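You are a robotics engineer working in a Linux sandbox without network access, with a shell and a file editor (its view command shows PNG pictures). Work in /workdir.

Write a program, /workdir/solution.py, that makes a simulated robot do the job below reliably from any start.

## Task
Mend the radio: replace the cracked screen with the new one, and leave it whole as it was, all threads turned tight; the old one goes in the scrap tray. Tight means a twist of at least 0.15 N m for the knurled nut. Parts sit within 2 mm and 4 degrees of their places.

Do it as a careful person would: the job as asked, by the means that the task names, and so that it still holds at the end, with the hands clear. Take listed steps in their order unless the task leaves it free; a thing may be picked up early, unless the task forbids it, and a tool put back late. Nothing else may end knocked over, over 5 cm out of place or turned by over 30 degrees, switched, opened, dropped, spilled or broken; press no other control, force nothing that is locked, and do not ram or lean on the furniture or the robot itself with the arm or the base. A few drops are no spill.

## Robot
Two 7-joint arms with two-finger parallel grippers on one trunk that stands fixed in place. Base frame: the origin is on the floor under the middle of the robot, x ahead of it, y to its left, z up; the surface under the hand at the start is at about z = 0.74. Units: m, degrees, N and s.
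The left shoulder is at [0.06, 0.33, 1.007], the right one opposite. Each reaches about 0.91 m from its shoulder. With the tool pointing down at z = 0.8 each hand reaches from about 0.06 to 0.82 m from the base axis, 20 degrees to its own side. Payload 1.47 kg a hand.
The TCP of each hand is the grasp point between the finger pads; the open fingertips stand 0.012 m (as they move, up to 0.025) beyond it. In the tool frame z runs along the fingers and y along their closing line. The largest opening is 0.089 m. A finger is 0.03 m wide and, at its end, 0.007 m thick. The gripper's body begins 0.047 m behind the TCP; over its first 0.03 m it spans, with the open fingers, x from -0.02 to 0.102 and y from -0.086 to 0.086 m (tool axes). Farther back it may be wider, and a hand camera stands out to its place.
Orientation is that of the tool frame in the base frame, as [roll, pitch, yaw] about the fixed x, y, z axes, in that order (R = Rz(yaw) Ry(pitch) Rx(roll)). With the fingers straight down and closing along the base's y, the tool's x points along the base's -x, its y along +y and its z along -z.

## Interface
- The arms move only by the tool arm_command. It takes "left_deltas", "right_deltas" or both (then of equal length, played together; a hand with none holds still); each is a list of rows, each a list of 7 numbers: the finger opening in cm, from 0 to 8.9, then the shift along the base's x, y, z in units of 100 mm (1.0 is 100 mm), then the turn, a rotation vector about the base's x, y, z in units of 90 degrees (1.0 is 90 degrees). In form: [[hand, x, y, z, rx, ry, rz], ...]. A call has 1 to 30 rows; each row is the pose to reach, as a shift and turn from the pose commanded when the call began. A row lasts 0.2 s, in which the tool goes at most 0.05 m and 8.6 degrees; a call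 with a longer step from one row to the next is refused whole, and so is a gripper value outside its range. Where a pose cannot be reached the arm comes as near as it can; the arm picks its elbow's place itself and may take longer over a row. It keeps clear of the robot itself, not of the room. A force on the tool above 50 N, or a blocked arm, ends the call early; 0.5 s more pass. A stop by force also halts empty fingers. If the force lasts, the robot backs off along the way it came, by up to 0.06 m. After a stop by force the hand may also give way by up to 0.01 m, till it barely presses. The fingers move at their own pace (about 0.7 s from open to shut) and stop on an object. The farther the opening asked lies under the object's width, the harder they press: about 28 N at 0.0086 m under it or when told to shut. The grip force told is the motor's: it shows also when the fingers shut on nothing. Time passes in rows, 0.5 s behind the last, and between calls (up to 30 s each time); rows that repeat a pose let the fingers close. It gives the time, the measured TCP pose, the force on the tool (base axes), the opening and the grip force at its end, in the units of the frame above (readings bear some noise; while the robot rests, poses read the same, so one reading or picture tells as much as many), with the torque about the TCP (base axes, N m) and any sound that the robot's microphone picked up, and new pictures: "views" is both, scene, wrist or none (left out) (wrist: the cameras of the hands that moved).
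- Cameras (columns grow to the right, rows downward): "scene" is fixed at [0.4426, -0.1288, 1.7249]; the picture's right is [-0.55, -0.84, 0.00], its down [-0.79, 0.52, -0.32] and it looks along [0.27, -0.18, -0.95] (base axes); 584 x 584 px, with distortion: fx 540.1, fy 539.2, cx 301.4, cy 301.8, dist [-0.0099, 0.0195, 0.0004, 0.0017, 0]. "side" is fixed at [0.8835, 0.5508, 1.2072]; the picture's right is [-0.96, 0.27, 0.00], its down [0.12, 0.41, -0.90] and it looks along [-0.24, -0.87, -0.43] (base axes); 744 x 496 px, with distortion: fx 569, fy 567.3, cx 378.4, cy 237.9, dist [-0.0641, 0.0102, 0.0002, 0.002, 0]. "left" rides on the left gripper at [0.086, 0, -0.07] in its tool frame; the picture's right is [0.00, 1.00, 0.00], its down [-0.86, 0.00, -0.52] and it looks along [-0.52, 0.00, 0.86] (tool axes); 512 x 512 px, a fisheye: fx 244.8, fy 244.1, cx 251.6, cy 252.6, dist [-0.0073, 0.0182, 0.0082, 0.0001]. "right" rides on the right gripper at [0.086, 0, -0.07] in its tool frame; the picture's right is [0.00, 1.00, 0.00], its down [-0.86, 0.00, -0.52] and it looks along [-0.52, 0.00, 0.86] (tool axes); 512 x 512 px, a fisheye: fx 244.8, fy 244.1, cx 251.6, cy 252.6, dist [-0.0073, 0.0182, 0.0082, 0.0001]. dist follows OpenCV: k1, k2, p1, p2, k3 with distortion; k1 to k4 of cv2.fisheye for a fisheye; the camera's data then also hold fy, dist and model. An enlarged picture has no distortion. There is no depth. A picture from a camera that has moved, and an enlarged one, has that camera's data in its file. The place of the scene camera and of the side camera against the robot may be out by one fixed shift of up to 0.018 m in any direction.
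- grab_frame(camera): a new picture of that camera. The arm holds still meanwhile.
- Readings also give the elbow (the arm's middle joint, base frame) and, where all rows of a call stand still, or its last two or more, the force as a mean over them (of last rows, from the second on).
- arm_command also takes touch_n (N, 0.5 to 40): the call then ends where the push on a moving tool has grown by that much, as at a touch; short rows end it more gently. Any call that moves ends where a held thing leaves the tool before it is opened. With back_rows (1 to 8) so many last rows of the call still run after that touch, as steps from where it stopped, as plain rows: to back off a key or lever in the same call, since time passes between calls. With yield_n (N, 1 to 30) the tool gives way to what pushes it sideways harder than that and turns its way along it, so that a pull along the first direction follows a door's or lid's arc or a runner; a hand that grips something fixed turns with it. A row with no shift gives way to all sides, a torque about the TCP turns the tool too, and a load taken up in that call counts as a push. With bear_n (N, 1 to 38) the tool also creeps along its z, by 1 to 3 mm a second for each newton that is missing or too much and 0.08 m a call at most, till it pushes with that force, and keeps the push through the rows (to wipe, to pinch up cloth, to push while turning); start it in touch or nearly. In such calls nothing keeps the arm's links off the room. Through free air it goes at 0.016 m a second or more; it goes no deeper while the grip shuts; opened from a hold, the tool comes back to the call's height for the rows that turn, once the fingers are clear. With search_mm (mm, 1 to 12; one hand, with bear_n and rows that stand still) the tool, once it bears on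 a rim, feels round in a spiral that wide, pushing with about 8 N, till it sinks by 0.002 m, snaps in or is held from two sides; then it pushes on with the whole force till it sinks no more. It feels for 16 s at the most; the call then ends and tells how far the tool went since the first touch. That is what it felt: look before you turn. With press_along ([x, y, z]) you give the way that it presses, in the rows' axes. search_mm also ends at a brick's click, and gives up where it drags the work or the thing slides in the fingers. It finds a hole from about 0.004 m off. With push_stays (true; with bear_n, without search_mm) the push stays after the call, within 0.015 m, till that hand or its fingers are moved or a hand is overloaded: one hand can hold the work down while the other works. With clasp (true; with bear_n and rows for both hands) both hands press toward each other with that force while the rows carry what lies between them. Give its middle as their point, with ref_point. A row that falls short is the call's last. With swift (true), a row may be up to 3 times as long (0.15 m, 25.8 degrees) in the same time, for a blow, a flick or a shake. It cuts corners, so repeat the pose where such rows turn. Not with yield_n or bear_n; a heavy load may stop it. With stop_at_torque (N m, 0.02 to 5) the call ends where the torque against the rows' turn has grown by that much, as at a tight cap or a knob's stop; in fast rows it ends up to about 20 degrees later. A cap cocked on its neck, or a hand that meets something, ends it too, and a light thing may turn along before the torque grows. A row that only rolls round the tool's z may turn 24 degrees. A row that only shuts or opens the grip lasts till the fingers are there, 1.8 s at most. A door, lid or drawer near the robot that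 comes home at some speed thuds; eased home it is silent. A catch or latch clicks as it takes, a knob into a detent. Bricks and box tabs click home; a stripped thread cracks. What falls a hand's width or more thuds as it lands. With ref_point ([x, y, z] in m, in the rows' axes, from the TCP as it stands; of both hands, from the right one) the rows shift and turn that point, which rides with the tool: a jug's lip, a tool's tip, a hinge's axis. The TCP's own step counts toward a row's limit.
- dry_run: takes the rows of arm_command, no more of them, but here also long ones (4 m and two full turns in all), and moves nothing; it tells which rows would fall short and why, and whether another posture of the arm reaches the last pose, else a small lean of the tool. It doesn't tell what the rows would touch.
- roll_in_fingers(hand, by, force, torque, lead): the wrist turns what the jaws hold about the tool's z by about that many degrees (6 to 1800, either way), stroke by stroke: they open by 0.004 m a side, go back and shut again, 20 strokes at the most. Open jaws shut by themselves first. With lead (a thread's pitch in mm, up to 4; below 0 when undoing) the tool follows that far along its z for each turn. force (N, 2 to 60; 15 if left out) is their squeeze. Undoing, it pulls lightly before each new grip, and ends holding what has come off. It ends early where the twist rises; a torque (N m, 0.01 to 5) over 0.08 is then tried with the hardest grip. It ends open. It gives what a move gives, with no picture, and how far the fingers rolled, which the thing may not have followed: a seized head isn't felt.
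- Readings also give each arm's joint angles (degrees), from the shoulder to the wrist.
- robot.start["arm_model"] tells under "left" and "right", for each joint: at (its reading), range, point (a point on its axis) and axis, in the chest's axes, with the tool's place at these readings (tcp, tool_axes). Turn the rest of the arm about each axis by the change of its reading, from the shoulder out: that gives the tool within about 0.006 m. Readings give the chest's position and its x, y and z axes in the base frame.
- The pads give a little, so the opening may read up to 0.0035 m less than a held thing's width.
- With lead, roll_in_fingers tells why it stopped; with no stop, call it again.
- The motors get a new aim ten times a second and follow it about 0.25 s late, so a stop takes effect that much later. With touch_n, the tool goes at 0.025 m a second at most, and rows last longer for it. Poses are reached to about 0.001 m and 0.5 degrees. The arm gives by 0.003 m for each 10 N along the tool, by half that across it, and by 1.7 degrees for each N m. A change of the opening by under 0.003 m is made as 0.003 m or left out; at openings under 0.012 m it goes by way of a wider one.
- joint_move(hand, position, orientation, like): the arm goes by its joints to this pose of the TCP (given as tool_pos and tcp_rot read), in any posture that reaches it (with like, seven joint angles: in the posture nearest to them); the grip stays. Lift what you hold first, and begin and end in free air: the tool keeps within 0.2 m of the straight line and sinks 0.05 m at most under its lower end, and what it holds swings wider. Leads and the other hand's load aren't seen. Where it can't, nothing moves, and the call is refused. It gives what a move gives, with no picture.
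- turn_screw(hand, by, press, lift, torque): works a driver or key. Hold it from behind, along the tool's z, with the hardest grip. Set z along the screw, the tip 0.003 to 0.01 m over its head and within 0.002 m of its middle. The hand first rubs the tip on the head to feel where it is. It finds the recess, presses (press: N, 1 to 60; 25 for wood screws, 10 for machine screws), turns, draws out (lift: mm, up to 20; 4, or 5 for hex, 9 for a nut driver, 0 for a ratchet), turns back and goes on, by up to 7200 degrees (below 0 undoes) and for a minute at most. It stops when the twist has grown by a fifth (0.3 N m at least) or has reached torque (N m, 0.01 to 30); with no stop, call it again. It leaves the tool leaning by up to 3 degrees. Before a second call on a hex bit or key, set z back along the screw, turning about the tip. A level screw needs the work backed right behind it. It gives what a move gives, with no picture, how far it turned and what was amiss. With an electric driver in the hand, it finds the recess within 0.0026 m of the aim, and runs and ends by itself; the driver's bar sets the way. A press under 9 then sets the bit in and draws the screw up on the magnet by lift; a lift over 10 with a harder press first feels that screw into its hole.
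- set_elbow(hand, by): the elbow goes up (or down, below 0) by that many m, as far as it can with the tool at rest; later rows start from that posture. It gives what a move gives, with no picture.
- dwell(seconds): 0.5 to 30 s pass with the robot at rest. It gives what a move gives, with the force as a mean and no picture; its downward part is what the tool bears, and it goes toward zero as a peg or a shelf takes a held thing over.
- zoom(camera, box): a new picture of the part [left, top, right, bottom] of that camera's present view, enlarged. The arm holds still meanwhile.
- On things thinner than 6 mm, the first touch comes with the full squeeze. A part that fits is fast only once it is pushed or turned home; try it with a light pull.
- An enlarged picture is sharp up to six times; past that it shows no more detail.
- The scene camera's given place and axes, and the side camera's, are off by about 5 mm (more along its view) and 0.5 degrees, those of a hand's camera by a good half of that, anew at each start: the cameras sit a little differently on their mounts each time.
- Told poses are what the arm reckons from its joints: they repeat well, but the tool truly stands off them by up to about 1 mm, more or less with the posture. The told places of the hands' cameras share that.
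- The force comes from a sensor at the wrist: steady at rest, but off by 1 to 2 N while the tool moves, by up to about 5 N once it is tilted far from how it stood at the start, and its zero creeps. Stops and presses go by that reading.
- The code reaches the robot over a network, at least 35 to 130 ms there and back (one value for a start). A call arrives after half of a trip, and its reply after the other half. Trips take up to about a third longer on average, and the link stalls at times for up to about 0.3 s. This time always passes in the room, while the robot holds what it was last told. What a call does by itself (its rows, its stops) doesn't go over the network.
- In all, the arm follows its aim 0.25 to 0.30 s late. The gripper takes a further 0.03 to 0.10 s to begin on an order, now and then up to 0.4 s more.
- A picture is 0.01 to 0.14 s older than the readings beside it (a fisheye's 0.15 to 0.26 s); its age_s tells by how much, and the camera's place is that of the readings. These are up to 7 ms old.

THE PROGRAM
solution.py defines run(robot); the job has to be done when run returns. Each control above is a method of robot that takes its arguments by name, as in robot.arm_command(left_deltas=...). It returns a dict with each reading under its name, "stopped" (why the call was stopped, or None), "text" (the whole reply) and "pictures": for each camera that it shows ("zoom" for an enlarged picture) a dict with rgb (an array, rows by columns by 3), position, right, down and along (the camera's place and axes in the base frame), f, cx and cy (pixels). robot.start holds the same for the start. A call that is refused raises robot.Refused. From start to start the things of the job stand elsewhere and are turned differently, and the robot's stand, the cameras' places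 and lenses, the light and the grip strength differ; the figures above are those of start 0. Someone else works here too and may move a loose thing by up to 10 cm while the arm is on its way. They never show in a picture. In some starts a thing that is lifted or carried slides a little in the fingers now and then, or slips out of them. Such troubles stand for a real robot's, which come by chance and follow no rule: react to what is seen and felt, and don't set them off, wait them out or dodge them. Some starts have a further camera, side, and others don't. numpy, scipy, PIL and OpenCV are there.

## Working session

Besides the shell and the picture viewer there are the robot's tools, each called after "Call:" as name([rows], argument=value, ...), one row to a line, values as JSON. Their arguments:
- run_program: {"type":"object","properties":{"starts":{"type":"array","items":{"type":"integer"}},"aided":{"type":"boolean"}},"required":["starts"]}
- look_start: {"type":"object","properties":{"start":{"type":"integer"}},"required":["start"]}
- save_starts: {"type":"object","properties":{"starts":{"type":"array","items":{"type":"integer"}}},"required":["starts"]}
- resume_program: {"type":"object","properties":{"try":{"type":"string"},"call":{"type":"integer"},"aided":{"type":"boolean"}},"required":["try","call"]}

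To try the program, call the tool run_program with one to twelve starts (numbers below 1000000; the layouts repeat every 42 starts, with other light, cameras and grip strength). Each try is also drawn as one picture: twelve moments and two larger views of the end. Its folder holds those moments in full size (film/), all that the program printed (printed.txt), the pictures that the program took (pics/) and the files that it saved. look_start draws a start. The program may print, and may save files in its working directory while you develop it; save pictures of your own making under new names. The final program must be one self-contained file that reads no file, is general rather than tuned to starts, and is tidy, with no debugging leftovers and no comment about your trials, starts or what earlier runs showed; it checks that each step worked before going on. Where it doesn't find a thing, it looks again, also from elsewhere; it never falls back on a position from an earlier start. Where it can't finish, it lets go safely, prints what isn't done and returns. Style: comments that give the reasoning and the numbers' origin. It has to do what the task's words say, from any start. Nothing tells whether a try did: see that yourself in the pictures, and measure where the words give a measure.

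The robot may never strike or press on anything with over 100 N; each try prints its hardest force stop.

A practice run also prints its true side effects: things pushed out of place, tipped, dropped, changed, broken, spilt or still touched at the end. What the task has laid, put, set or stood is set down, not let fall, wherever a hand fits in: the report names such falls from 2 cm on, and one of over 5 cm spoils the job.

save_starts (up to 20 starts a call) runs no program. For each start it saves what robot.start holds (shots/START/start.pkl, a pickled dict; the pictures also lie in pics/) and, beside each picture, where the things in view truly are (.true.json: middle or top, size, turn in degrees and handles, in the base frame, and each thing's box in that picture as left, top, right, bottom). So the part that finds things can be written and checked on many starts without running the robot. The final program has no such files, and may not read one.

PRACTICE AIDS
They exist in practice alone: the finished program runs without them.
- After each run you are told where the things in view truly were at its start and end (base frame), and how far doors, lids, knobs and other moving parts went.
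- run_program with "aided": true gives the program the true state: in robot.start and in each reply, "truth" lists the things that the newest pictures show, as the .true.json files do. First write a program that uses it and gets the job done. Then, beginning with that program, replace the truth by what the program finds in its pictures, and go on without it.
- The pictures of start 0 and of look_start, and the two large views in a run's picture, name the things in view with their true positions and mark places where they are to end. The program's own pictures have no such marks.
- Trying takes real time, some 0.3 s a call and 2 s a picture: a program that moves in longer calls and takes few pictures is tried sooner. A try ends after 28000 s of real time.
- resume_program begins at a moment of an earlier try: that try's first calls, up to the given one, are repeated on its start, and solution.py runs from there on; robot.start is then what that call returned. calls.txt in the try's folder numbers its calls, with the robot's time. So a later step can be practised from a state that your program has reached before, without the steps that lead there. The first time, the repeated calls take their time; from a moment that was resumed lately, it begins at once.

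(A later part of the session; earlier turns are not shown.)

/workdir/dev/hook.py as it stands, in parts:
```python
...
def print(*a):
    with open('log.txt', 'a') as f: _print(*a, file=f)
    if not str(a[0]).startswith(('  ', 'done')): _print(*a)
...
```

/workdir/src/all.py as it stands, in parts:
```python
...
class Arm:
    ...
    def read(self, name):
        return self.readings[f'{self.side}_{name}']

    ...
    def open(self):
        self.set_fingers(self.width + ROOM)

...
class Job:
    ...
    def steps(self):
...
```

View /workdir/v/m.png

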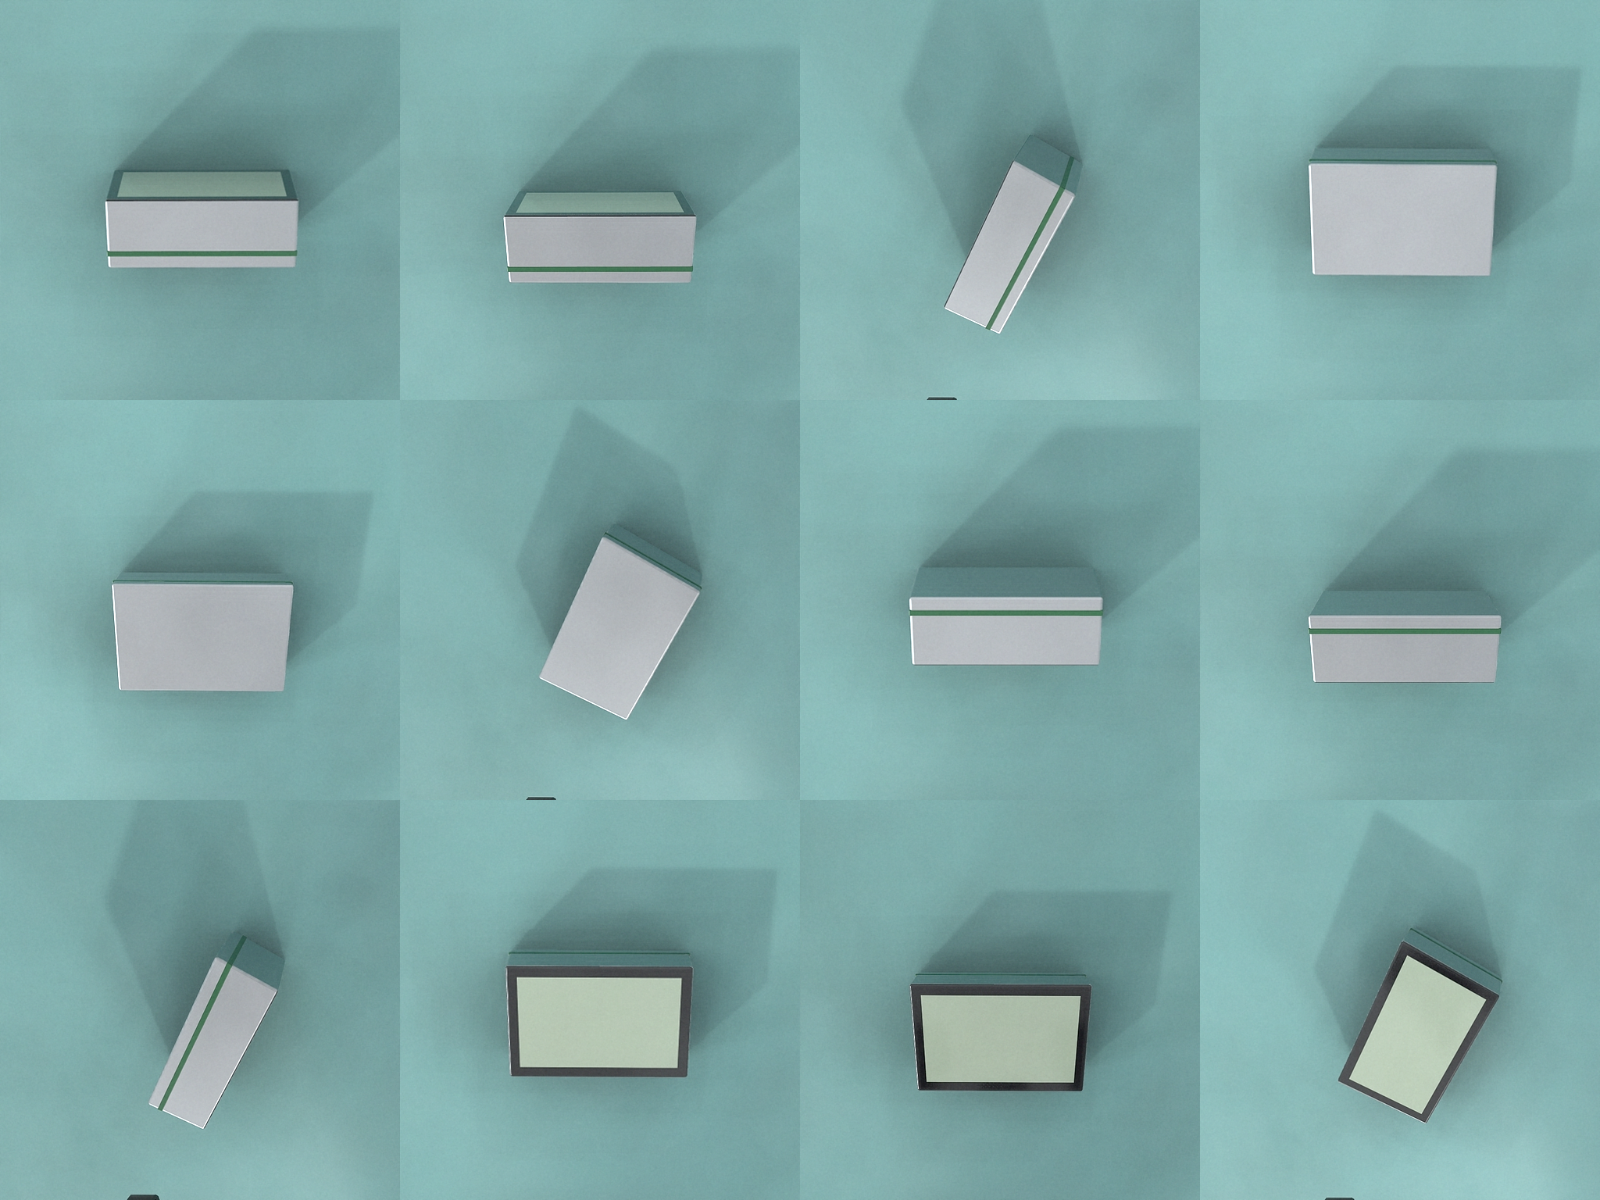

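```bash
cd /workdir && cat > dev/stats.py <<'EOF'
import sys,re,glob
for run in sorted(glob.glob(f'/workdir/runs/{sys.argv[1]}_start*')):
    L=open(run+'/log.txt').read().split('\n')
    slides=[];minq={};ins=0;tw=[];fmax=0;steps=[];unt=0
    for l in L:
        m=re.search(r'\] (askew|fit|recog) (\S+) (\S+) \(([^)]*)\) d \(([^)]*)\) q (\S+) pic (\d+)',l)
        if m:
            d=[float(x) for x in m[5].replace('|','').split()]
            if 'measure_hold' in m[3]:
                if abs(d[2])>2.4 or max(abs(d[0]),abs(d[1]))>2 or max(map(abs,d[3:5]))>2: slides.append(f'{m[2]}#{m[7]}:{d[0]},{d[1]},{d[2]}/{d[3]},{d[4]}')
                if 'insert' in m[3]: ins+=1
            if 'measure_hold' in m[3] or 'confirm' in m[3]:
                k=m[2][:3]+m[3][:1]; minq[k]=min(minq.get(k,1),float(m[6]))
        m=re.search(r'F \[([^]]*)\] Mz (\S+)',l)
        if m:
            fmax=max(fmax,sum(float(x)**2 for x in m[1].split(','))**.5)
            if steps and 'tight' in steps[-1] and ' roll 1 ' in l: tw[-1]=float(m[2])
        if 'joint_move' in l or ' untwist ' in l: unt+=1
        m=re.search(r'\] step (.*)',l)
        if m:
            steps.append(m[1])
            if 'tight' in m[1]: tw.append(None)
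    print(run[-12:],'ins',ins,'Fmax %.1f'%fmax,'tw',tw,'unt',unt,' '.join(f'{k}{v:.2f}' for k,v in sorted(minq.items()) if v<.8),slides)
EOF
python dev/stats.py 030; python dev/stats.py 026
```

```text
030_start101 ins 5 Fmax 5.5 tw [0.35, 0.33] unt 0  ['SCREEN#210:-0.4,3.5,1.1/0.0,0.0']
030_start102 ins 6 Fmax 6.2 tw [0.35, 0.3] unt 0  ['SCREEN#210:-0.5,2.6,0.6/-0.0,0.0']
030_start103 ins 5 Fmax 5.3 tw [0.23, 0.2] unt 0 FRAc0.79 []
030_start104 ins 5 Fmax 6.3 tw [0.28, 0.25] unt 0  []
030_start105 ins 6 Fmax 6.5 tw [0.36, 0.26] unt 0 FRAc0.79 ['PLATE#159:0.0,-0.3,-6.4/-0.0,0.0']
030_start107 ins 5 Fmax 5.4 tw [0.3, 0.29] unt 0 TRAc0.66 []
030_start108 ins 5 Fmax 5.2 tw [0.35, 0.36] unt 0  []
030_start109 ins 5 Fmax 5.8 tw [0.35, 0.37] unt 0 FRAc0.79 []
030_start110 ins 5 Fmax 5.2 tw [0.27, 0.28] unt 0  []
030_start111 ins 5 Fmax 5.2 tw [0.32, 0.27] unt 0 BODc0.76 []
030_start112 ins 6 Fmax 6.0 tw [0.25, 0.24] unt 0 BODc0.75 []
030_start113 ins 5 Fmax 6.1 tw [0.23, 0.29] unt 0  ['SCREEN#211:-0.5,-2.1,1.1/0.0,0.0']
026_start100 ins 7 Fmax 7.3 tw [0.22, 0.29] unt 0 TRAc0.62 []
/026_start86 ins 6 Fmax 10.4 tw [0.3, 0.27] unt 0  []
/026_start87 ins 5 Fmax 6.4 tw [0.29, 0.28] unt 0  []
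/026_start88 ins 5 Fmax 4.8 tw [0.25, 0.38] unt 0  []
/026_start90 ins 5 Fmax 4.6 tw [0.34, 0.27] unt 0  []
/026_start91 ins 5 Fmax 5.3 tw [0.31, 0.24] unt 0  []
/026_start92 ins 5 Fmax 10.6 tw [0.41, 0.29] unt 0  []
/026_start93 ins 5 Fmax 6.3 tw [0.3, 0.28] unt 0  []
/026_start96 ins 5 Fmax 6.1 tw [0.27, 0.29] unt 0  []
/026_start97 ins 6 Fmax 6.8 tw [0.39, 0.3] unt 0  []
/026_start98 ins 5 Fmax 5.2 tw [0.36, 0.23] unt 0 BODc0.79 FRAc0.79 []
/026_start99 ins 5 Fmax 7.6 tw [0.28, 0.2] unt 0 FRAm0.79 ['SCREEN#200:-0.1,-0.0,-2.6/-0.0,0.0', 'SCREEN#220:-0.1,-0.8,-2.5/-2.5,1.5']
```

Call:
run_program(starts=[114,115,116,117,118,119,120,122,123,124,125,0])

```text
start 114: the program ran to its end; ended at 754 s after 464 calls; force stops 0; side effects: none; picture: runs/031_start114/film.png
truly, at the start (base frame, m): radio body middle [0.734, -0.43, 0.773], turned -132.0 degrees; new screen middle [0.47, -0.259, 0.749], turned 3.0 degrees; screen frame middle [0.685, -0.385, 0.775], turned -132.0 degrees; face plate middle [0.719, -0.416, 0.783], turned -132.0 degrees; knurled nut middle [0.725, -0.335, 0.789], turned -132.0 degrees; knurled nut middle [0.639, -0.43, 0.789], turned -132.0 degrees; cracked screen middle [0.685, -0.385, 0.77], turned -132.0 degrees; scrap top [0.672, -0.088, 0.744], turned -31.0 degrees
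truly, at the end (base frame, m): radio body middle [0.73, -0.429, 0.773], turned -132.0 degrees; new screen middle [0.682, -0.385, 0.77], turned 48.0 degrees; screen frame middle [0.681, -0.385, 0.775], turned -132.0 degrees; face plate middle [0.715, -0.416, 0.783], turned -132.0 degrees; knurled nut middle [0.721, -0.335, 0.789], turned -81.0 degrees; knurled nut middle [0.636, -0.43, 0.789], turned -73.0 degrees; cracked screen middle [0.672, -0.088, 0.753], turned -159.0 degrees; scrap top [0.672, -0.088, 0.744], turned -31.0 degrees
the radio is mended
END clock 753.9 calls 464

start 115: the program ran to its end; ended at 816 s after 481 calls; force stops 0; side effects: none; picture: runs/031_start115/film.png
truly, at the start (base frame, m): radio body middle [0.56, -0.057, 0.773], turned -104.0 degrees; new screen middle [0.809, -0.101, 0.749], turned -19.0 degrees; screen frame middle [0.496, -0.042, 0.775], turned -104.0 degrees; face plate middle [0.541, -0.053, 0.783], turned -104.0 degrees; knurled nut middle [0.508, 0.021, 0.789], turned -104.0 degrees; knurled nut middle [0.477, -0.103, 0.789], turned -104.0 degrees; cracked screen middle [0.496, -0.042, 0.77], turned -104.0 degrees; scrap top [0.595, 0.167, 0.744], turned 156.0 degrees; scrap tray middle [0.595, 0.167, 0.752], turned 156.0 degrees
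truly, at the end (base frame, m): radio body middle [0.56, -0.057, 0.773], turned -105.0 degrees; new screen middle [0.497, -0.04, 0.77], turned 75.0 degrees; screen frame middle [0.497, -0.04, 0.775], turned -105.0 degrees; face plate middle [0.541, -0.052, 0.783], turned -105.0 degrees; knurled nut middle [0.509, 0.022, 0.789], turned -43.0 degrees; knurled nut middle [0.476, -0.101, 0.789], turned -28.0 degrees; cracked screen middle [0.594, 0.168, 0.753], turned 163.0 degrees; scrap top [0.595, 0.167, 0.744], turned 156.0 degrees
screw the left nut on tight: the fingers did not shut on the left nut
the radio is mended
END clock 816.5 calls 481

start 116: the program ran to its end; ended at 788 s after 480 calls; force stops 0; side effects: none; picture: runs/031_start116/film.png
truly, at the start (base frame, m): radio body middle [0.635, -0.204, 0.773], turned -102.0 degrees; new screen middle [0.714, 0.054, 0.749], turned -102.0 degrees; screen frame middle [0.571, -0.19, 0.775], turned -102.0 degrees; face plate middle [0.616, -0.2, 0.783], turned -102.0 degrees; knurled nut middle [0.58, -0.127, 0.789], turned -102.0 degrees; knurled nut middle [0.553, -0.252, 0.789], turned -102.0 degrees; cracked screen middle [0.571, -0.19, 0.77], turned -102.0 degrees; scrap top [0.575, 0.117, 0.744], turned -121.0 degrees; scrap tray middle [0.575, 0.117, 0.752], turned -121.0 degrees
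truly, at the end (base frame, m): radio body middle [0.632, -0.205, 0.773], turned -103.0 degrees; new screen middle [0.568, -0.19, 0.77], turned -103.0 degrees; screen frame middle [0.569, -0.19, 0.775], turned -103.0 degrees; face plate middle [0.613, -0.201, 0.783], turned -103.0 degrees; knurled nut middle [0.578, -0.127, 0.789], turned -48.0 degrees; knurled nut middle [0.55, -0.252, 0.789], turned -39.0 degrees; cracked screen middle [0.575, 0.117, 0.753], turned 158.0 degrees; scrap top [0.575, 0.117, 0.744], turned -121.0 degrees
the radio is mended
END clock 788.3 calls 480

start 117: the program ran to its end; ended at 791 s after 469 calls; force stops 0; side effects: none; picture: runs/031_start117/film.png
truly, at the start (base frame, m): radio body middle [0.725, -0.247, 0.773], turned -127.0 degrees; new screen middle [0.528, -0.183, 0.749], turned 129.0 degrees; screen frame middle [0.673, -0.207, 0.775], turned -127.0 degrees; face plate middle [0.709, -0.235, 0.783], turned -127.0 degrees; knurled nut middle [0.708, -0.154, 0.789], turned -127.0 degrees; knurled nut middle [0.631, -0.256, 0.789], turned -127.0 degrees; cracked screen middle [0.673, -0.207, 0.77], turned -127.0 degrees; scrap top [0.765, 0.048, 0.744], turned -112.0 degrees; scrap tray middle [0.765, 0.048, 0.752], turned -112.0 degrees
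truly, at the end (base frame, m): radio body middle [0.724, -0.246, 0.773], turned -128.0 degrees; new screen middle [0.673, -0.205, 0.77], turned 52.0 degrees; screen frame middle [0.673, -0.205, 0.775], turned -128.0 degrees; face plate middle [0.709, -0.233, 0.783], turned -128.0 degrees; knurled nut middle [0.708, -0.152, 0.789], turned -66.0 degrees; knurled nut middle [0.63, -0.253, 0.789], turned -54.0 degrees; cracked screen middle [0.766, 0.048, 0.753], turned 159.0 degrees; scrap top [0.765, 0.048, 0.744], turned -112.0 degrees
put the cracked screen in the scrap tray: the cracked screen slipped out of the fingers
the radio is mended
END clock 791.2 calls 469

start 118: the program ran to its end; ended at 758 s after 449 calls; force stops 0; side effects: none; picture: runs/031_start118/film.png
truly, at the start (base frame, m): radio body middle [0.626, -0.257, 0.773], turned -54.0 degrees; new screen middle [0.506, -0.077, 0.749], turned 116.0 degrees; screen frame middle [0.573, -0.296, 0.775], turned -54.0 degrees; face plate middle [0.61, -0.269, 0.783], turned -54.0 degrees; knurled nut middle [0.532, -0.247, 0.789], turned -54.0 degrees; knurled nut middle [0.607, -0.35, 0.789], turned -54.0 degrees; cracked screen middle [0.573, -0.296, 0.77], turned -54.0 degrees; scrap top [0.633, 0.201, 0.744], turned -67.0 degrees; scrap tray middle [0.633, 0.201, 0.752], turned -67.0 degrees
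truly, at the end (base frame, m): radio body middle [0.626, -0.259, 0.773], turned -55.0 degrees; new screen middle [0.572, -0.296, 0.77], turned 125.0 degrees; screen frame middle [0.573, -0.296, 0.775], turned -55.0 degrees; face plate middle [0.61, -0.27, 0.783], turned -55.0 degrees; knurled nut middle [0.532, -0.247, 0.789], turned 3.0 degrees; knurled nut middle [0.605, -0.351, 0.789], turned 11.0 degrees; cracked screen middle [0.632, 0.2, 0.753], turned -13.0 degrees; scrap top [0.633, 0.2, 0.744], turned -67.0 degrees
the radio is mended
END clock 758.0 calls 449

start 119: the program ran to its end; ended at 764 s after 464 calls; force stops 0; side effects: none; picture: runs/031_start119/film.png
truly, at the start (base frame, m): radio body middle [0.57, -0.267, 0.773], turned -57.0 degrees; new screen middle [0.693, -0.087, 0.749], turned 7.0 degrees; screen frame middle [0.515, -0.303, 0.775], turned -57.0 degrees; face plate middle [0.553, -0.278, 0.783], turned -57.0 degrees; knurled nut middle [0.477, -0.251, 0.789], turned -57.0 degrees; knurled nut middle [0.547, -0.359, 0.789], turned -57.0 degrees; cracked screen middle [0.515, -0.303, 0.77], turned -57.0 degrees; scrap top [0.516, 0.07, 0.744], turned -95.0 degrees; scrap tray middle [0.516, 0.07, 0.752], turned -95.0 degrees
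truly, at the end (base frame, m): radio body middle [0.569, -0.268, 0.773], turned -57.0 degrees; new screen middle [0.514, -0.304, 0.77], turned -57.0 degrees; screen frame middle [0.515, -0.303, 0.775], turned -57.0 degrees; face plate middle [0.553, -0.278, 0.783], turned -57.0 degrees; knurled nut middle [0.475, -0.253, 0.789], turned 1.0 degrees; knurled nut middle [0.546, -0.36, 0.789], turned 1.0 degrees; cracked screen middle [0.516, 0.07, 0.753], turned 41.0 degrees; scrap top [0.516, 0.07, 0.744], turned -95.0 degrees
screw the right nut on tight: the fingers did not shut on the right nut
the radio is mended
END clock 763.7 calls 464

start 120: the program ran to its end; ended at 809 s after 465 calls; force stops 0; side effects: none; picture: runs/031_start120/film.png
truly, at the start (base frame, m): radio body middle [0.594, -0.105, 0.773], turned -150.0 degrees; new screen middle [0.656, 0.083, 0.749], turned 174.0 degrees; screen frame middle [0.561, -0.048, 0.775], turned -150.0 degrees; face plate middle [0.584, -0.088, 0.783], turned -150.0 degrees; knurled nut middle [0.614, -0.012, 0.789], turned -150.0 degrees; knurled nut middle [0.504, -0.077, 0.789], turned -150.0 degrees; cracked screen middle [0.561, -0.048, 0.77], turned -150.0 degrees; scrap top [0.579, 0.302, 0.744], turned -74.0 degrees; scrap tray middle [0.579, 0.302, 0.752], turned -74.0 degrees; leaflet middle [0.902, -0.109, 0.873], turned -95.0 degrees
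truly, at the end (base frame, m): radio body middle [0.593, -0.106, 0.773], turned -149.0 degrees; new screen middle [0.559, -0.05, 0.77], turned -149.0 degrees; screen frame middle [0.559, -0.05, 0.775], turned -149.0 degrees; face plate middle [0.582, -0.09, 0.783], turned -149.0 degrees; knurled nut middle [0.612, -0.013, 0.789], turned -85.0 degrees; knurled nut middle [0.502, -0.079, 0.789], turned -84.0 degrees; cracked screen middle [0.578, 0.3, 0.753], turned 176.0 degrees; scrap top [0.579, 0.302, 0.744], turned -74.0 degrees; scrap tray middle [0.579, 0.302, 0.752], turned -74.0 degrees
the radio is mended
END clock 809.3 calls 465

start 122: the program ran to its end; ended at 797 s after 469 calls; force stops 0; side effects: none; picture: runs/031_start122/film.png
truly, at the start (base frame, m): radio body middle [0.661, -0.196, 0.773], turned -115.0 degrees; new screen middle [0.688, 0.038, 0.749], turned 73.0 degrees; screen frame middle [0.601, -0.168, 0.775], turned -115.0 degrees; face plate middle [0.643, -0.188, 0.783], turned -115.0 degrees; knurled nut middle [0.625, -0.108, 0.789], turned -115.0 degrees; knurled nut middle [0.57, -0.224, 0.789], turned -115.0 degrees; cracked screen middle [0.601, -0.168, 0.77], turned -115.0 degrees; scrap top [0.52, 0.041, 0.744], turned -81.0 degrees; scrap tray middle [0.52, 0.041, 0.752], turned -81.0 degrees
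truly, at the end (base frame, m): radio body middle [0.661, -0.196, 0.773], turned -115.0 degrees; new screen middle [0.602, -0.168, 0.77], turned 65.0 degrees; screen frame middle [0.602, -0.167, 0.775], turned -115.0 degrees; face plate middle [0.644, -0.187, 0.783], turned -115.0 degrees; knurled nut middle [0.625, -0.108, 0.789], turned -41.0 degrees; knurled nut middle [0.57, -0.224, 0.789], turned -64.0 degrees; cracked screen middle [0.519, 0.042, 0.753], turned -141.0 degrees; scrap top [0.52, 0.041, 0.744], turned -81.0 degrees
the radio is mended
END clock 796.7 calls 469

start 123: the program ran to its end; ended at 738 s after 430 calls; force stops 0; side effects: none; picture: runs/031_start123/film.png
truly, at the start (base frame, m): radio body middle [0.553, -0.28, 0.773], turned -110.0 degrees; new screen middle [0.546, -0.032, 0.749], turned -164.0 degrees; screen frame middle [0.491, -0.258, 0.775], turned -110.0 degrees; face plate middle [0.535, -0.273, 0.783], turned -110.0 degrees; knurled nut middle [0.51, -0.196, 0.789], turned -110.0 degrees; knurled nut middle [0.466, -0.316, 0.789], turned -110.0 degrees; cracked screen middle [0.491, -0.258, 0.77], turned -110.0 degrees; scrap top [0.707, -0.084, 0.744], turned -163.0 degrees; scrap tray middle [0.707, -0.084, 0.752], turned -163.0 degrees
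truly, at the end (base frame, m): radio body middle [0.552, -0.28, 0.773], turned -110.0 degrees; new screen middle [0.491, -0.257, 0.77], turned -110.0 degrees; screen frame middle [0.491, -0.257, 0.775], turned -110.0 degrees; face plate middle [0.534, -0.272, 0.783], turned -111.0 degrees; knurled nut middle [0.509, -0.195, 0.789], turned -60.0 degrees; knurled nut middle [0.465, -0.315, 0.789], turned -73.0 degrees; cracked screen middle [0.707, -0.084, 0.753], turned -159.0 degrees; scrap top [0.707, -0.084, 0.744], turned -163.0 degrees
the radio is mended
END clock 738.2 calls 430

start 124: the program ran to its end; ended at 708 s after 444 calls; force stops 0; side effects: none; picture: runs/031_start124/film.png
truly, at the start (base frame, m): radio body middle [0.54, -0.24, 0.773], turned -87.0 degrees; new screen middle [0.503, 0.08, 0.749], turned 103.0 degrees; screen frame middle [0.475, -0.243, 0.775], turned -87.0 degrees; face plate middle [0.52, -0.241, 0.783], turned -87.0 degrees; knurled nut middle [0.467, -0.18, 0.789], turned -87.0 degrees; knurled nut middle [0.474, -0.308, 0.789], turned -87.0 degrees; cracked screen middle [0.475, -0.243, 0.77], turned -87.0 degrees; scrap top [0.722, -0.144, 0.744], turned 89.0 degrees
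truly, at the end (base frame, m): radio body middle [0.539, -0.238, 0.773], turned -88.0 degrees; new screen middle [0.474, -0.24, 0.77], turned 92.0 degrees; screen frame middle [0.474, -0.24, 0.775], turned -88.0 degrees; face plate middle [0.52, -0.238, 0.783], turned -88.0 degrees; knurled nut middle [0.467, -0.176, 0.789], turned -32.0 degrees; knurled nut middle [0.471, -0.304, 0.789], turned -25.0 degrees; cracked screen middle [0.721, -0.144, 0.753], turned -164.0 degrees; scrap top [0.722, -0.144, 0.744], turned 89.0 degrees
the radio is mended
END clock 707.8 calls 444

start 125: the program ran to its end; ended at 730 s after 428 calls; force stops 0; side effects: none; picture: runs/031_start125/film.png
truly, at the start (base frame, m): radio body middle [0.637, -0.16, 0.773], turned -73.0 degrees; new screen middle [0.447, -0.174, 0.749], turned 116.0 degrees; screen frame middle [0.574, -0.18, 0.775], turned -73.0 degrees; face plate middle [0.618, -0.166, 0.783], turned -73.0 degrees; knurled nut middle [0.552, -0.12, 0.789], turned -73.0 degrees; knurled nut middle [0.589, -0.242, 0.789], turned -73.0 degrees; cracked screen middle [0.574, -0.18, 0.77], turned -73.0 degrees; scrap top [0.503, 0.167, 0.744], turned -57.0 degrees; scrap tray middle [0.503, 0.167, 0.752], turned -57.0 degrees
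truly, at the end (base frame, m): radio body middle [0.637, -0.16, 0.773], turned -74.0 degrees; new screen middle [0.574, -0.179, 0.77], turned 107.0 degrees; screen frame middle [0.574, -0.179, 0.775], turned -73.0 degrees; face plate middle [0.619, -0.166, 0.783], turned -74.0 degrees; knurled nut middle [0.552, -0.119, 0.789], turned -21.0 degrees; knurled nut middle [0.588, -0.241, 0.789], turned -8.0 degrees; cracked screen middle [0.502, 0.166, 0.753], turned 48.0 degrees; scrap top [0.503, 0.167, 0.744], turned -57.0 degrees; scrap tray middle [0.503, 0.167, 0.752], turned -57.0 degrees
the radio is mended
END clock 730.1 calls 428

start 0: the program ran to its end; ended at 795 s after 461 calls; force stops 0; side effects: none; picture: runs/031_start0/film.png
truly, at the start (base frame, m): radio body middle [0.633, -0.318, 0.773], turned -63.0 degrees; new screen middle [0.694, -0.12, 0.749], turned -157.0 degrees; screen frame middle [0.574, -0.348, 0.775], turned -63.0 degrees; face plate middle [0.615, -0.327, 0.783], turned -63.0 degrees; knurled nut middle [0.541, -0.293, 0.789], turned -63.0 degrees; knurled nut middle [0.6, -0.407, 0.789], turned -63.0 degrees; cracked screen middle [0.574, -0.348, 0.77], turned -63.0 degrees; scrap top [0.789, 0.009, 0.744], turned -90.0 degrees; scrap tray middle [0.789, 0.009, 0.752], turned -90.0 degrees
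truly, at the end (base frame, m): radio body middle [0.631, -0.319, 0.773], turned -63.0 degrees; new screen middle [0.573, -0.349, 0.77], turned 117.0 degrees; screen frame middle [0.574, -0.349, 0.775], turned -63.0 degrees; face plate middle [0.614, -0.328, 0.783], turned -63.0 degrees; knurled nut middle [0.54, -0.294, 0.789], turned 1.0 degrees; knurled nut middle [0.599, -0.408, 0.789], turned 3.0 degrees; cracked screen middle [0.789, 0.009, 0.753], turned -24.0 degrees; scrap top [0.789, 0.009, 0.744], turned -90.0 degrees
the radio is mended
END clock 794.5 calls 461
```

```bash
cd /workdir; python dev/stats.py 031; n=$(grep -n "slipped" runs/031_start117/log.txt | head -1 | cut -d: -f1); sed -n "$((n-8)),$((n+40))p" runs/031_start117/log.txt | cut -c1-260
```

```text
s/031_start0 ins 6 Fmax 6.4 tw [0.35, 0.32] unt 0  ['NUT#145:-0.4,-0.1,3.0/-0.0,0.0', 'SCREEN#214:0.4,0.2,2.8/0.0,0.0']
031_start114 ins 8 Fmax 6.2 tw [0.38, 0.31] unt 0 SCRm0.78 []
031_start115 ins 5 Fmax 6.1 tw [0.3, 0.32] unt 0  ['SCREEN#237:0.4,-0.4,-2.6/-1.0,-1.6', 'SCREEN#256:-0.0,-0.1,-4.3/-0.4,-0.7']
031_start116 ins 6 Fmax 7.6 tw [0.26, 0.38] unt 0  ['NUT#406:0.2,-0.3,2.3/2.6,1.5']
031_start117 ins 5 Fmax 5.2 tw [0.32, 0.29] unt 0  ['SCREEN#232:-0.7,-3.8,1.2/0.0,0.0']
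031_start118 ins 5 Fmax 5.3 tw [0.31, 0.34] unt 0 FRAc0.79 SCRm0.79 []
031_start119 ins 6 Fmax 7.7 tw [0.32, 0.25] unt 0  []
031_start120 ins 5 Fmax 5.1 tw [0.27, 0.28] unt 0  []
031_start122 ins 7 Fmax 8.0 tw [0.25, 0.27] unt 0  []
031_start123 ins 5 Fmax 5.4 tw [0.31, 0.24] unt 0  []
031_start124 ins 6 Fmax 9.8 tw [0.24, 0.24] unt 0 TRAc0.71 ['NUT#87:0.2,-0.0,3.2/-0.0,0.0']
031_start125 ins 5 Fmax 5.3 tw [0.32, 0.36] unt 0  []
  [ 348.7 #206] recog SCREEN ranked<level_fits (599.6 74.5 737.7 | 0.0 0.0 154.7) d (0.2 0.6 -2.3 | 0.0 0.0 -0.0) q 0.90 pic 206
    [ 353.1 #207] r move 18 [   4.9  -238.03 -501.    200.94   -0.      0.03  -66.38]  -> [ 330.3 -450.  1049.8] [179.9, 0.1, -29.2] F [0.3, 0.6, -0.2] Mz 0.0 w 0.049 g 0.0 j -7 -37 -12 13 | 
    [ 357.1 #208] l move 17 [   4.9   264.03 -372.84 -205.94  -15.69   -5.55   90.1 ]  -> [593.8  76.7 843. ] [179.9, -15.1, -25.1] F [0.0, 0.5, -0.2] Mz -0.01 w 0.049 g 0.0 j 18 22 7 4 | 
  [ 357.1 #209] fit SCREEN confirm<pick (601.6 79.3 741.3 | 0.0 0.0 154.6) d (0.2 -5.2 3.6 | 0.0 0.0 -0.1) q 0.99 pic 209
    [ 358.6 #210] l move 4 [ 4.9   2.07  4.92  0.3   0.04  0.01 -0.17]  -> [595.6  82.  844.2] [179.9, -15.1, -25.2] F [0.5, 0.2, 0.3] Mz -0.02 w 0.049 g 0.1 j 17 22 7 3 | 
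    [ 362.0 #211] l move 14 [  4.9    0.12  -0.01 -69.04   0.04   0.01  -0.06] {'touch_n': 5} -> [596.1  82.2 774.7] [179.9, -15.1, -25.2] F [0.3, 0.3, 0.6] Mz -0.01 w 0.049 g 0.0 j 18 31 5 4 | 
    [ 363.1 #212] l set_fingers 1 [0. 0. 0. 0. 0. 0. 0.]  -> [596.1  82.  774.9] [179.9, -15.1, -25.2] F [0.1, 0.1, 0.6] Mz -0.01 w 0.032 g 27.9 j 18 31 6 4 | 
    [ 364.5 #213] l move 10 [ 0.    0.    0.   74.63  0.    0.    0.  ]  -> [595.7  82.3 807.3] [179.9, -15.2, -25.2] F [0.2, 0.3, 0.4] Mz -0.01 w 0.0 g 22.0 j 17 26 6 4 | stopped in row 5 (left hand): the held thing left the tool; the commanded pose is now th
put the cracked screen in the scrap tray: the cracked screen slipped out of the fingers
    [ 365.7 #214] l set_fingers 1 [4.9 0.  0.  0.  0.  0.  0. ]  -> [595.5  82.3 807.2] [179.9, -15.1, -25.1] F [0.3, 0.0, 0.4] Mz -0.02 w 0.0493 g 0.1 j 17 26 6 4 | 
    [ 366.9 #215] l move 3 [ 4.9  0.   0.  36.7  0.   0.   0. ]  -> [595.4  82.6 843.9] [179.9, -15.1, -25.2] F [0.7, 0.5, 0.2] Mz -0.02 w 0.0493 g 0.0 j 17 22 7 3 | 
    [ 370.7 #216] l move 16 [   4.9  -265.7   367.7   206.     -0.29   15.76   52.95]  -> [ 329.7  449.3 1050.2] [-179.8, 0.1, 28.2] F [0.8, 0.0, 0.3] Mz 0.0 w 0.0493 g 0.1 j -6 -37 -12 12 | 
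    [ 374.9 #217] r move 18 [   4.9   239.28  505.44 -177.44    0.03   -0.03   66.57]  -> [569.5  55.4 872. ] [179.7, 0.0, 37.4] F [0.2, 0.6, 0.0] Mz 0.01 w 0.049 g 0.0 j 26 39 15 5 | 
  [ 374.9 #218] recog SCREEN ranked<level_fits (598.0 81.1 737.6 | 0.0 0.0 150.9) d (3.6 0.0 -2.4 | 0.0 0.0 -3.6) q 0.88 pic 218
  [ 374.9 #218] recog SCREEN_flip ranked<level_fits (592.9 77.5 721.8 | 0.0 0.0 -119.1) d (6.6 5.5 -18.2 | 0.0 0.0 86.3) q 0.52 pic 218
  [ 374.9 #218] recog SCREEN_edge ranked<level_fits (595.7 83.0 738.4 | 0.0 0.0 -119.1) d (6.5 -0.7 -1.6 | 0.0 0.0 86.3) q 0.53 pic 218
    [ 376.6 #219] r move 4 [  4.9   -3.16   1.38 -25.77   0.07   0.05   0.18]  -> [565.8  56.9 846.6] [179.7, 0.0, 37.3] F [0.2, 0.7, -0.1] Mz 0.0 w 0.049 g 0.1 j 26 40 14 6 | 
  [ 376.6 #220] recog SCREEN ranked<level_fits (597.9 81.0 737.9 | 0.0 0.0 150.9) d (0.1 0.2 -2.1 | 0.0 0.0 -0.1) q 0.95 pic 220
  [ 376.6 #220] recog SCREEN_flip ranked<level_fits (594.1 79.1 720.8 | 0.0 0.0 -119.2) d (2.5 3.6 -19.2 | 0.0 0.0 89.9) q 0.67 pic 220
  [ 376.6 #220] recog SCREEN_edge ranked<level_fits (599.8 92.2 763.6 | 0.0 0.0 61.0) d (3.9 -10.6 23.6 | 0.0 0.0 -89.9) q 0.63 pic 220
    [ 379.1 #221] r move 8 [  4.9  154.01 -33.15  49.76   8.2  -12.58  -9.11]  -> [719.8  24.  896.3] [-179.8, -14.9, 28.6] F [0.2, 0.9, 0.1] Mz -0.03 w 0.049 g 0.0 j 22 52 11 3 | 
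  [ 379.1 #222] recog TRAY ranked<level_fits (764.8 47.8 739.5 | 0.0 0.0 68.2) d (0.1 0.1 -0.5 | 0.0 0.0 0.1) q 0.91 pic 222
    [ 381.4 #223] r move 8 [   4.9  -153.91   32.89  -47.33   -8.18   12.56    9.01]  -> [566.3  56.7 848.9] [179.8, 0.1, 37.6] F [0.3, 0.7, -0.3] Mz -0.01 w 0.049 g 0.0 j 27 40 14 5 | 
  [ 381.4 #224] recog SCREEN ranked<level_fits (598.2 81.0 737.9 | 0.0 0.0 150.9) d (-0.2 -0.2 -2.1 | 0.0 0.0 0.1) q 0.92 pic 224
    [ 385.8 #225] r move 18 [   4.9  -236.17 -506.68  201.03    0.07   -0.03  -67.21]  -> [ 329.5 -450.2 1049.7] [-179.9, 0.0, -29.7] F [0.2, 0.7, -0.2] Mz -0.01 w 0.049 g 0.0 j -8 -37 -11 13 | 
    [ 389.6 #226] l move 16 [   4.9   262.82 -365.75 -206.06   -0.2   -15.67  -56.86]  -> [592.6  84.1 844.1] [179.8, -14.9, -28.8] F [0.2, 0.0, 0.5] Mz -0.01 w 0.0493 g 0.1 j 16 22 8 -2 | 
  [ 389.6 #227] fit SCREEN confirm<pick (599.8 85.4 741.3 | 0.0 0.0 150.8) d (0.7 -4.7 3.3 | 0.0 0.0 -0.1) q 1.00 pic 227
    [ 391.1 #228] l move 4 [ 4.9   1.68  4.41 -0.03  0.04 -0.05 -0.18]  -> [594.3  88.7 843.5] [179.8, -14.9, -29.3] F [0.5, -0.1, -0.1] Mz 0.0 w 0.0493 g 0.0 j 15 22 8 -3 | 
    [ 394.5 #229] l move 14 [  4.9    0.02  -0.07 -68.82   0.04  -0.05   0.04] {'touch_n': 5} -> [594.7  88.5 775.2] [179.8, -14.9, -29.4] F [0.5, 0.2, 0.7] Mz -0.01 w 0.0493 g 0.0 j 16 30 7 -2 | 
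    [ 395.5 #230] l set_fingers 1 [0. 0. 0. 0. 0. 0. 0.]  -> [594.6  88.2 775.5] [-179.7, -15.0, -29.5] F [0.9, 0.5, 0.5] Mz -0.03 w 0.032 g 27.5 j 17 30 6 -1 | 
    [ 398.1 #231] l move 10 [ 0.    0.    0.   75.21  0.    0.    0.  ]  -> [594.4  88.5 850.3] [-179.8, -15.0, -29.5] F [0.6, 0.2, -0.2] Mz -0.02 w 0.032 g 28.1 j 16 21 8 -3 | 
  [ 398.1 #232] askew SCREEN measure_hold<pick (602.1 88.7 817.3 | 0.1 0.0 150.2) d (-0.7 -3.8 1.2 | 0.0 0.0 -0.6) q 0.89 pic 232
    [ 400.9 #233] l move 10 [  0.   162.87 -41.91  -1.22   0.26  -0.12   7.46]  -> [757.2  46.9 848.8] [-179.4, -15.2, -22.0] F [0.3, 0.4, 0.3] Mz -0.01 w 0.032 g 27.9 j 20 54 4 2 | 
  [ 400.9 #234] fit TRAY confirm<scrap (766.3 52.1 741.4 | 0.0 0.0 68.0) d (4.6 0.2 2.0 | 0.0 0.0 -0.3) q 0.98 pic 234
    [ 402.4 #235] l move 4 [ 0.    1.51  4.16  0.07 -0.06  0.09  0.37]  -> [758.8  51.  848.7] [-179.9, -14.9, -21.4] F [0.5, 0.2, -0.2] Mz -0.01 w 0.032 g 27.9 j 19 55 4 2 | 
  [ 402.4 #236] askew SCREEN measure_hold<set_down (765.9 52.3 814.2 | 0.2 -0.1 158.4) d (0.4 0.0 -1.4 | 0.0 0.0 0.1) q 0.88 pic 236
    [ 404.0 #237] l move 4 [ 0.    0.4  -0.16  1.52  0.04 -0.05 -0.11]  -> [759.2  50.8 850.5] [-179.9, -15.0, -21.4] F [0.3, 0.1, 0.3] Mz -0.01 w 0.032 g 27.9 j 19 55 4 2 | 
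    [ 407.1 #238] l move 13 [  0.    -0.01  -0.02 -60.02   0.05  -0.02  -0.04] {'touch_n': 4} -> [759.2  50.8 790.6] [-179.9, -15.0, -21.4] F [0.6, 0.4, 0.4] Mz -0.04 w 0.032 g 27.4 j 19 59 4 2 | 
    [ 409.5 #239] l move 11 [  0.   0.   0. -20.  -0.   0.  -0.] {'touch_n': 2.5} -> [759.8  50.6 779.6] [-179.9, -15.0, -21.4] F [0.2, 0.2, 1.2] Mz -0.01 w 0.032 g 28.1 j 19 60 4 2 | stopped in row 9 (left hand): TOUCH
    [ 410.6 #240] l move 5 [ 0.    0.    0.   -9.16 -0.    0.   -0.  ] {'touch_n': 2.5} -> [760.   50.6 779.6] [-179.9, -15.0, -21.4] F [0.5, 0.0, 1.4] Mz 0.0 w 0.032 g 27.7 j 19 61 3 2 | stopped in row 3 (left hand): TOUCH
    [ 411.6 #241] l set_fingers 1 [4.9 0.  0.  0.  0.  0.  0. ]  -> [759.4  51.4 779.5] [-179.9, -15.0, -21.4] F [0.5, 0.3, 0.3] Mz -0.01 w 0.049 g 0.0 j 19 60 3 2 | 
    [ 413.0 #242] l move 4 [ 4.9  0.   0.  64.4  0.   0.   0. ]  -> [759.4  50.9 844.1] [-179.9, -15.0, -21.4] F [0.5, 0.0, 0.1] Mz -0.02 w 0.049 g 0.1 j 19 55 4 2 | 
    [ 417.4 #243] l move 19 [   4.9  -429.16  399.28  206.     -0.97   15.42   47.72]  -> [ 330.1  450.1 1049.9] [179.9, 0.0, 26.2] F [0.7, -0.2, 0.1] Mz -0.01 w 0.049 g 0.0 j -3 -37 -14 12 | 
    [ 422.0 #244] r move 20 [   4.9   387.56  475.71 -205.91   -0.15  -10.44   58.  ]  -> [717.3  25.5 843.9] [179.9, -10.1, 28.6] F [0.1, 0.9, -0.3] Mz -0.01 w 0.049 g 0.0 j 23 60 11 3 | 
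  [ 422.0 #245] recog SCREEN ranked<level_fits (766.3 47.7 743.9 | 0.0 0.0 158.5) d (-1.6 4.1 3.9 | 0.0 0.0 0.2) q 0.98 pic 245
done: put the cracked screen in the scrap tray
  [ 422.0 #245] step fit the new screen
    [ 424.7 #246] r move 10 [   4.9   -23.73 -262.17   62.03   -3.16    9.57  -20.03]  -> [ 693.3 -236.6  905.3] [-179.7, -0.2, 8.3] F [0.4, 0.7, -0.2] Mz 0.01 w 0.049 g 0.0 j 3 36 6 2 | 
  [ 424.7 #247] recog BODY ranked<level_fits (708.7 -234.0 739.4 | 0.0 0.0 -127.3) d (-0.4 -0.1 -0.6 | 0.0 0.0 0.0) q 0.89 pic 247
```

View /workdir/runs/031_start117/film.png

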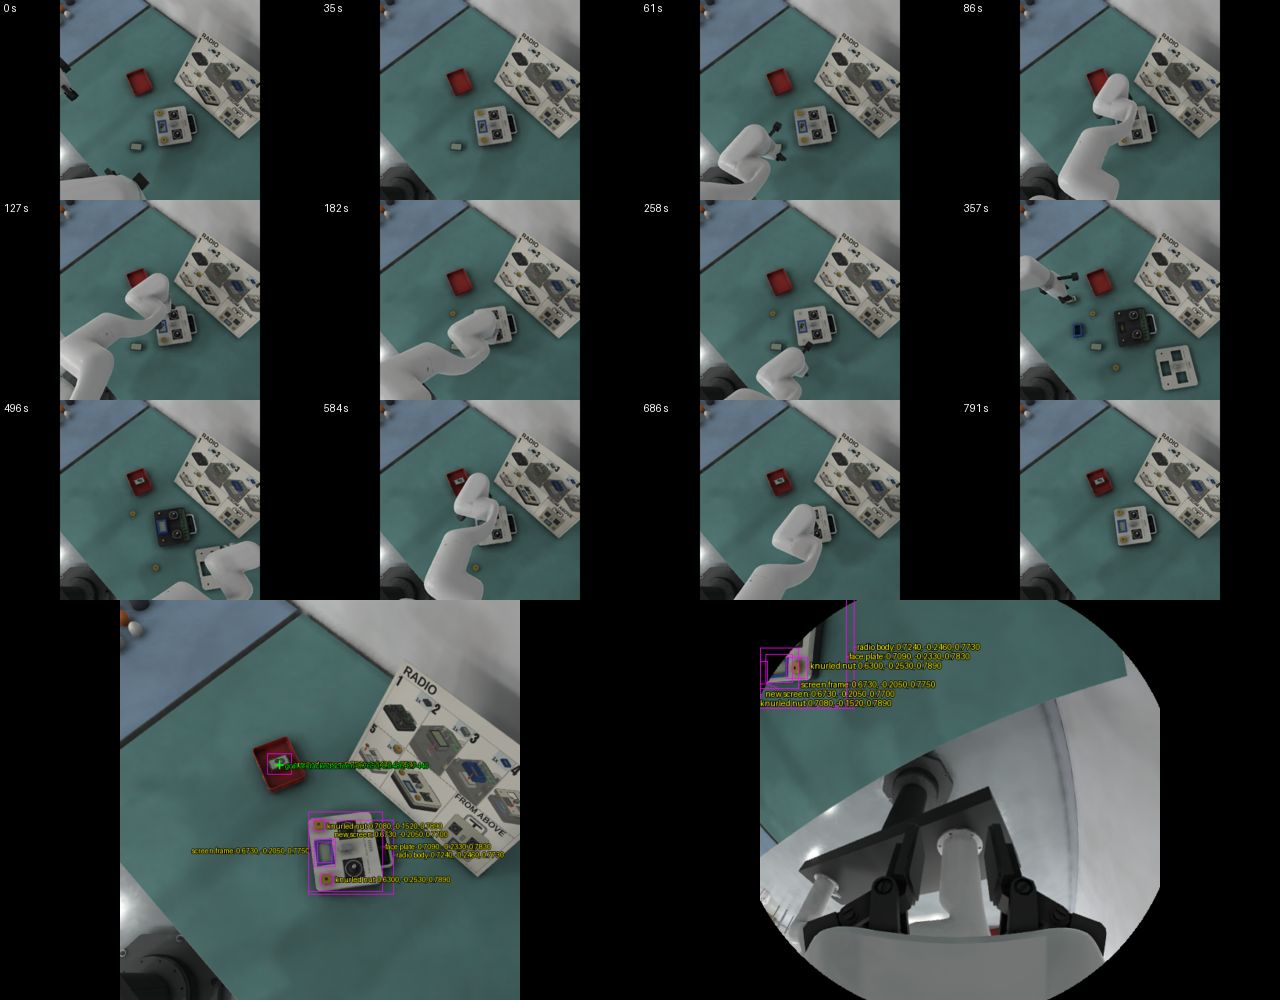

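```bash
cd /workdir && grep -h " mount " runs/026_*/log.txt runs/030_*/log.txt runs/031_*/log.txt | cut -c16- | tr -d '()|' | awk '{print $3,$4,$5,"|",$6,$7,$8,"|",$10}' | column -t
```

```text
bash: column: command not found
```

```bash
cd /workdir && grep -h " mount " runs/026_*/log.txt runs/030_*/log.txt runs/031_*/log.txt | sed 's/.*mount//'
```

```text
 (1.6 -0.4 1.4 | -0.1 -0.1 0.0) misfit 0.8
 (-0.3 1.6 -4.7 | -0.2 -0.2 -0.0) misfit 1.6
 (0.8 -2.4 0.5 | 0.0 -0.0 0.3) misfit 1.1
 (1.1 0.2 -0.5 | 0.0 0.0 0.1) misfit 0.7
 (1.9 -2.0 -5.8 | 0.1 -0.1 0.1) misfit 1.9
 (-1.3 -1.1 5.4 | 0.1 0.2 0.1) misfit 1.8
 (0.2 -2.7 -3.9 | 0.0 -0.1 0.1) misfit 1.3
 (-2.6 -2.0 -0.0 | 0.2 -0.1 -0.1) misfit 0.9
 (-2.3 -1.7 -5.9 | -0.1 -0.2 -0.0) misfit 2.0
 (-0.0 0.2 -3.7 | 0.1 -0.0 0.1) misfit 1.2
 (1.2 -2.4 -4.1 | -0.1 0.1 0.0) misfit 1.4
 (-0.1 -3.1 5.3 | -0.1 0.2 -0.1) misfit 1.9
 (-0.1 -0.1 -4.7 | -0.2 -0.3 0.1) misfit 2.5
 (-0.8 0.6 -2.5 | 0.1 0.1 -0.1) misfit 0.8
 (-0.3 0.3 0.7 | 0.0 0.0 -0.2) misfit 0.9
 (-1.8 -0.4 -1.1 | -0.1 -0.3 -0.1) misfit 1.1
 (-0.8 0.7 3.5 | -0.3 -0.3 0.1) misfit 1.2
 (-0.8 -1.0 1.9 | 0.2 -0.0 0.2) misfit 1.1
 (2.8 0.4 -8.6 | 0.0 0.2 -0.1) misfit 2.9
 (1.7 -1.7 0.3 | -0.0 -0.2 -0.2) misfit 3.0
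 (-3.4 2.9 1.6 | 0.2 0.3 -0.1) misfit 1.1
 (-1.3 -0.3 0.9 | -0.2 -0.1 -0.2) misfit 1.3
 (-0.0 -2.8 -0.8 | 0.2 0.0 -0.1) misfit 1.4
 (-1.0 -0.8 2.4 | 0.2 -0.0 -0.2) misfit 0.9
 (0.0 -0.1 0.9 | -0.3 0.1 -0.1) misfit 0.9
 (-0.1 -1.7 3.8 | -0.1 -0.2 0.0) misfit 1.3
 (-3.3 0.6 -2.6 | 0.0 0.0 -0.2) misfit 1.1
 (0.9 3.3 3.4 | -0.0 0.2 0.2) misfit 1.1
 (1.4 -3.3 3.0 | -0.0 0.0 0.1) misfit 1.2
 (-2.2 0.1 7.0 | 0.0 0.1 -0.2) misfit 2.3
 (-1.7 2.3 -2.9 | -0.2 0.2 0.3) misfit 1.4
 (-1.9 -1.2 1.9 | -0.1 -0.0 0.5) misfit 1.2
 (0.0 1.5 -1.7 | -0.2 0.0 0.4) misfit 1.0
 (3.1 2.1 -2.9 | 0.2 0.1 0.2) misfit 1.0
 (0.6 -0.2 0.7 | -0.2 -0.2 0.0) misfit 1.7
 (3.1 -0.9 5.5 | 0.0 0.1 -0.1) misfit 1.8
```

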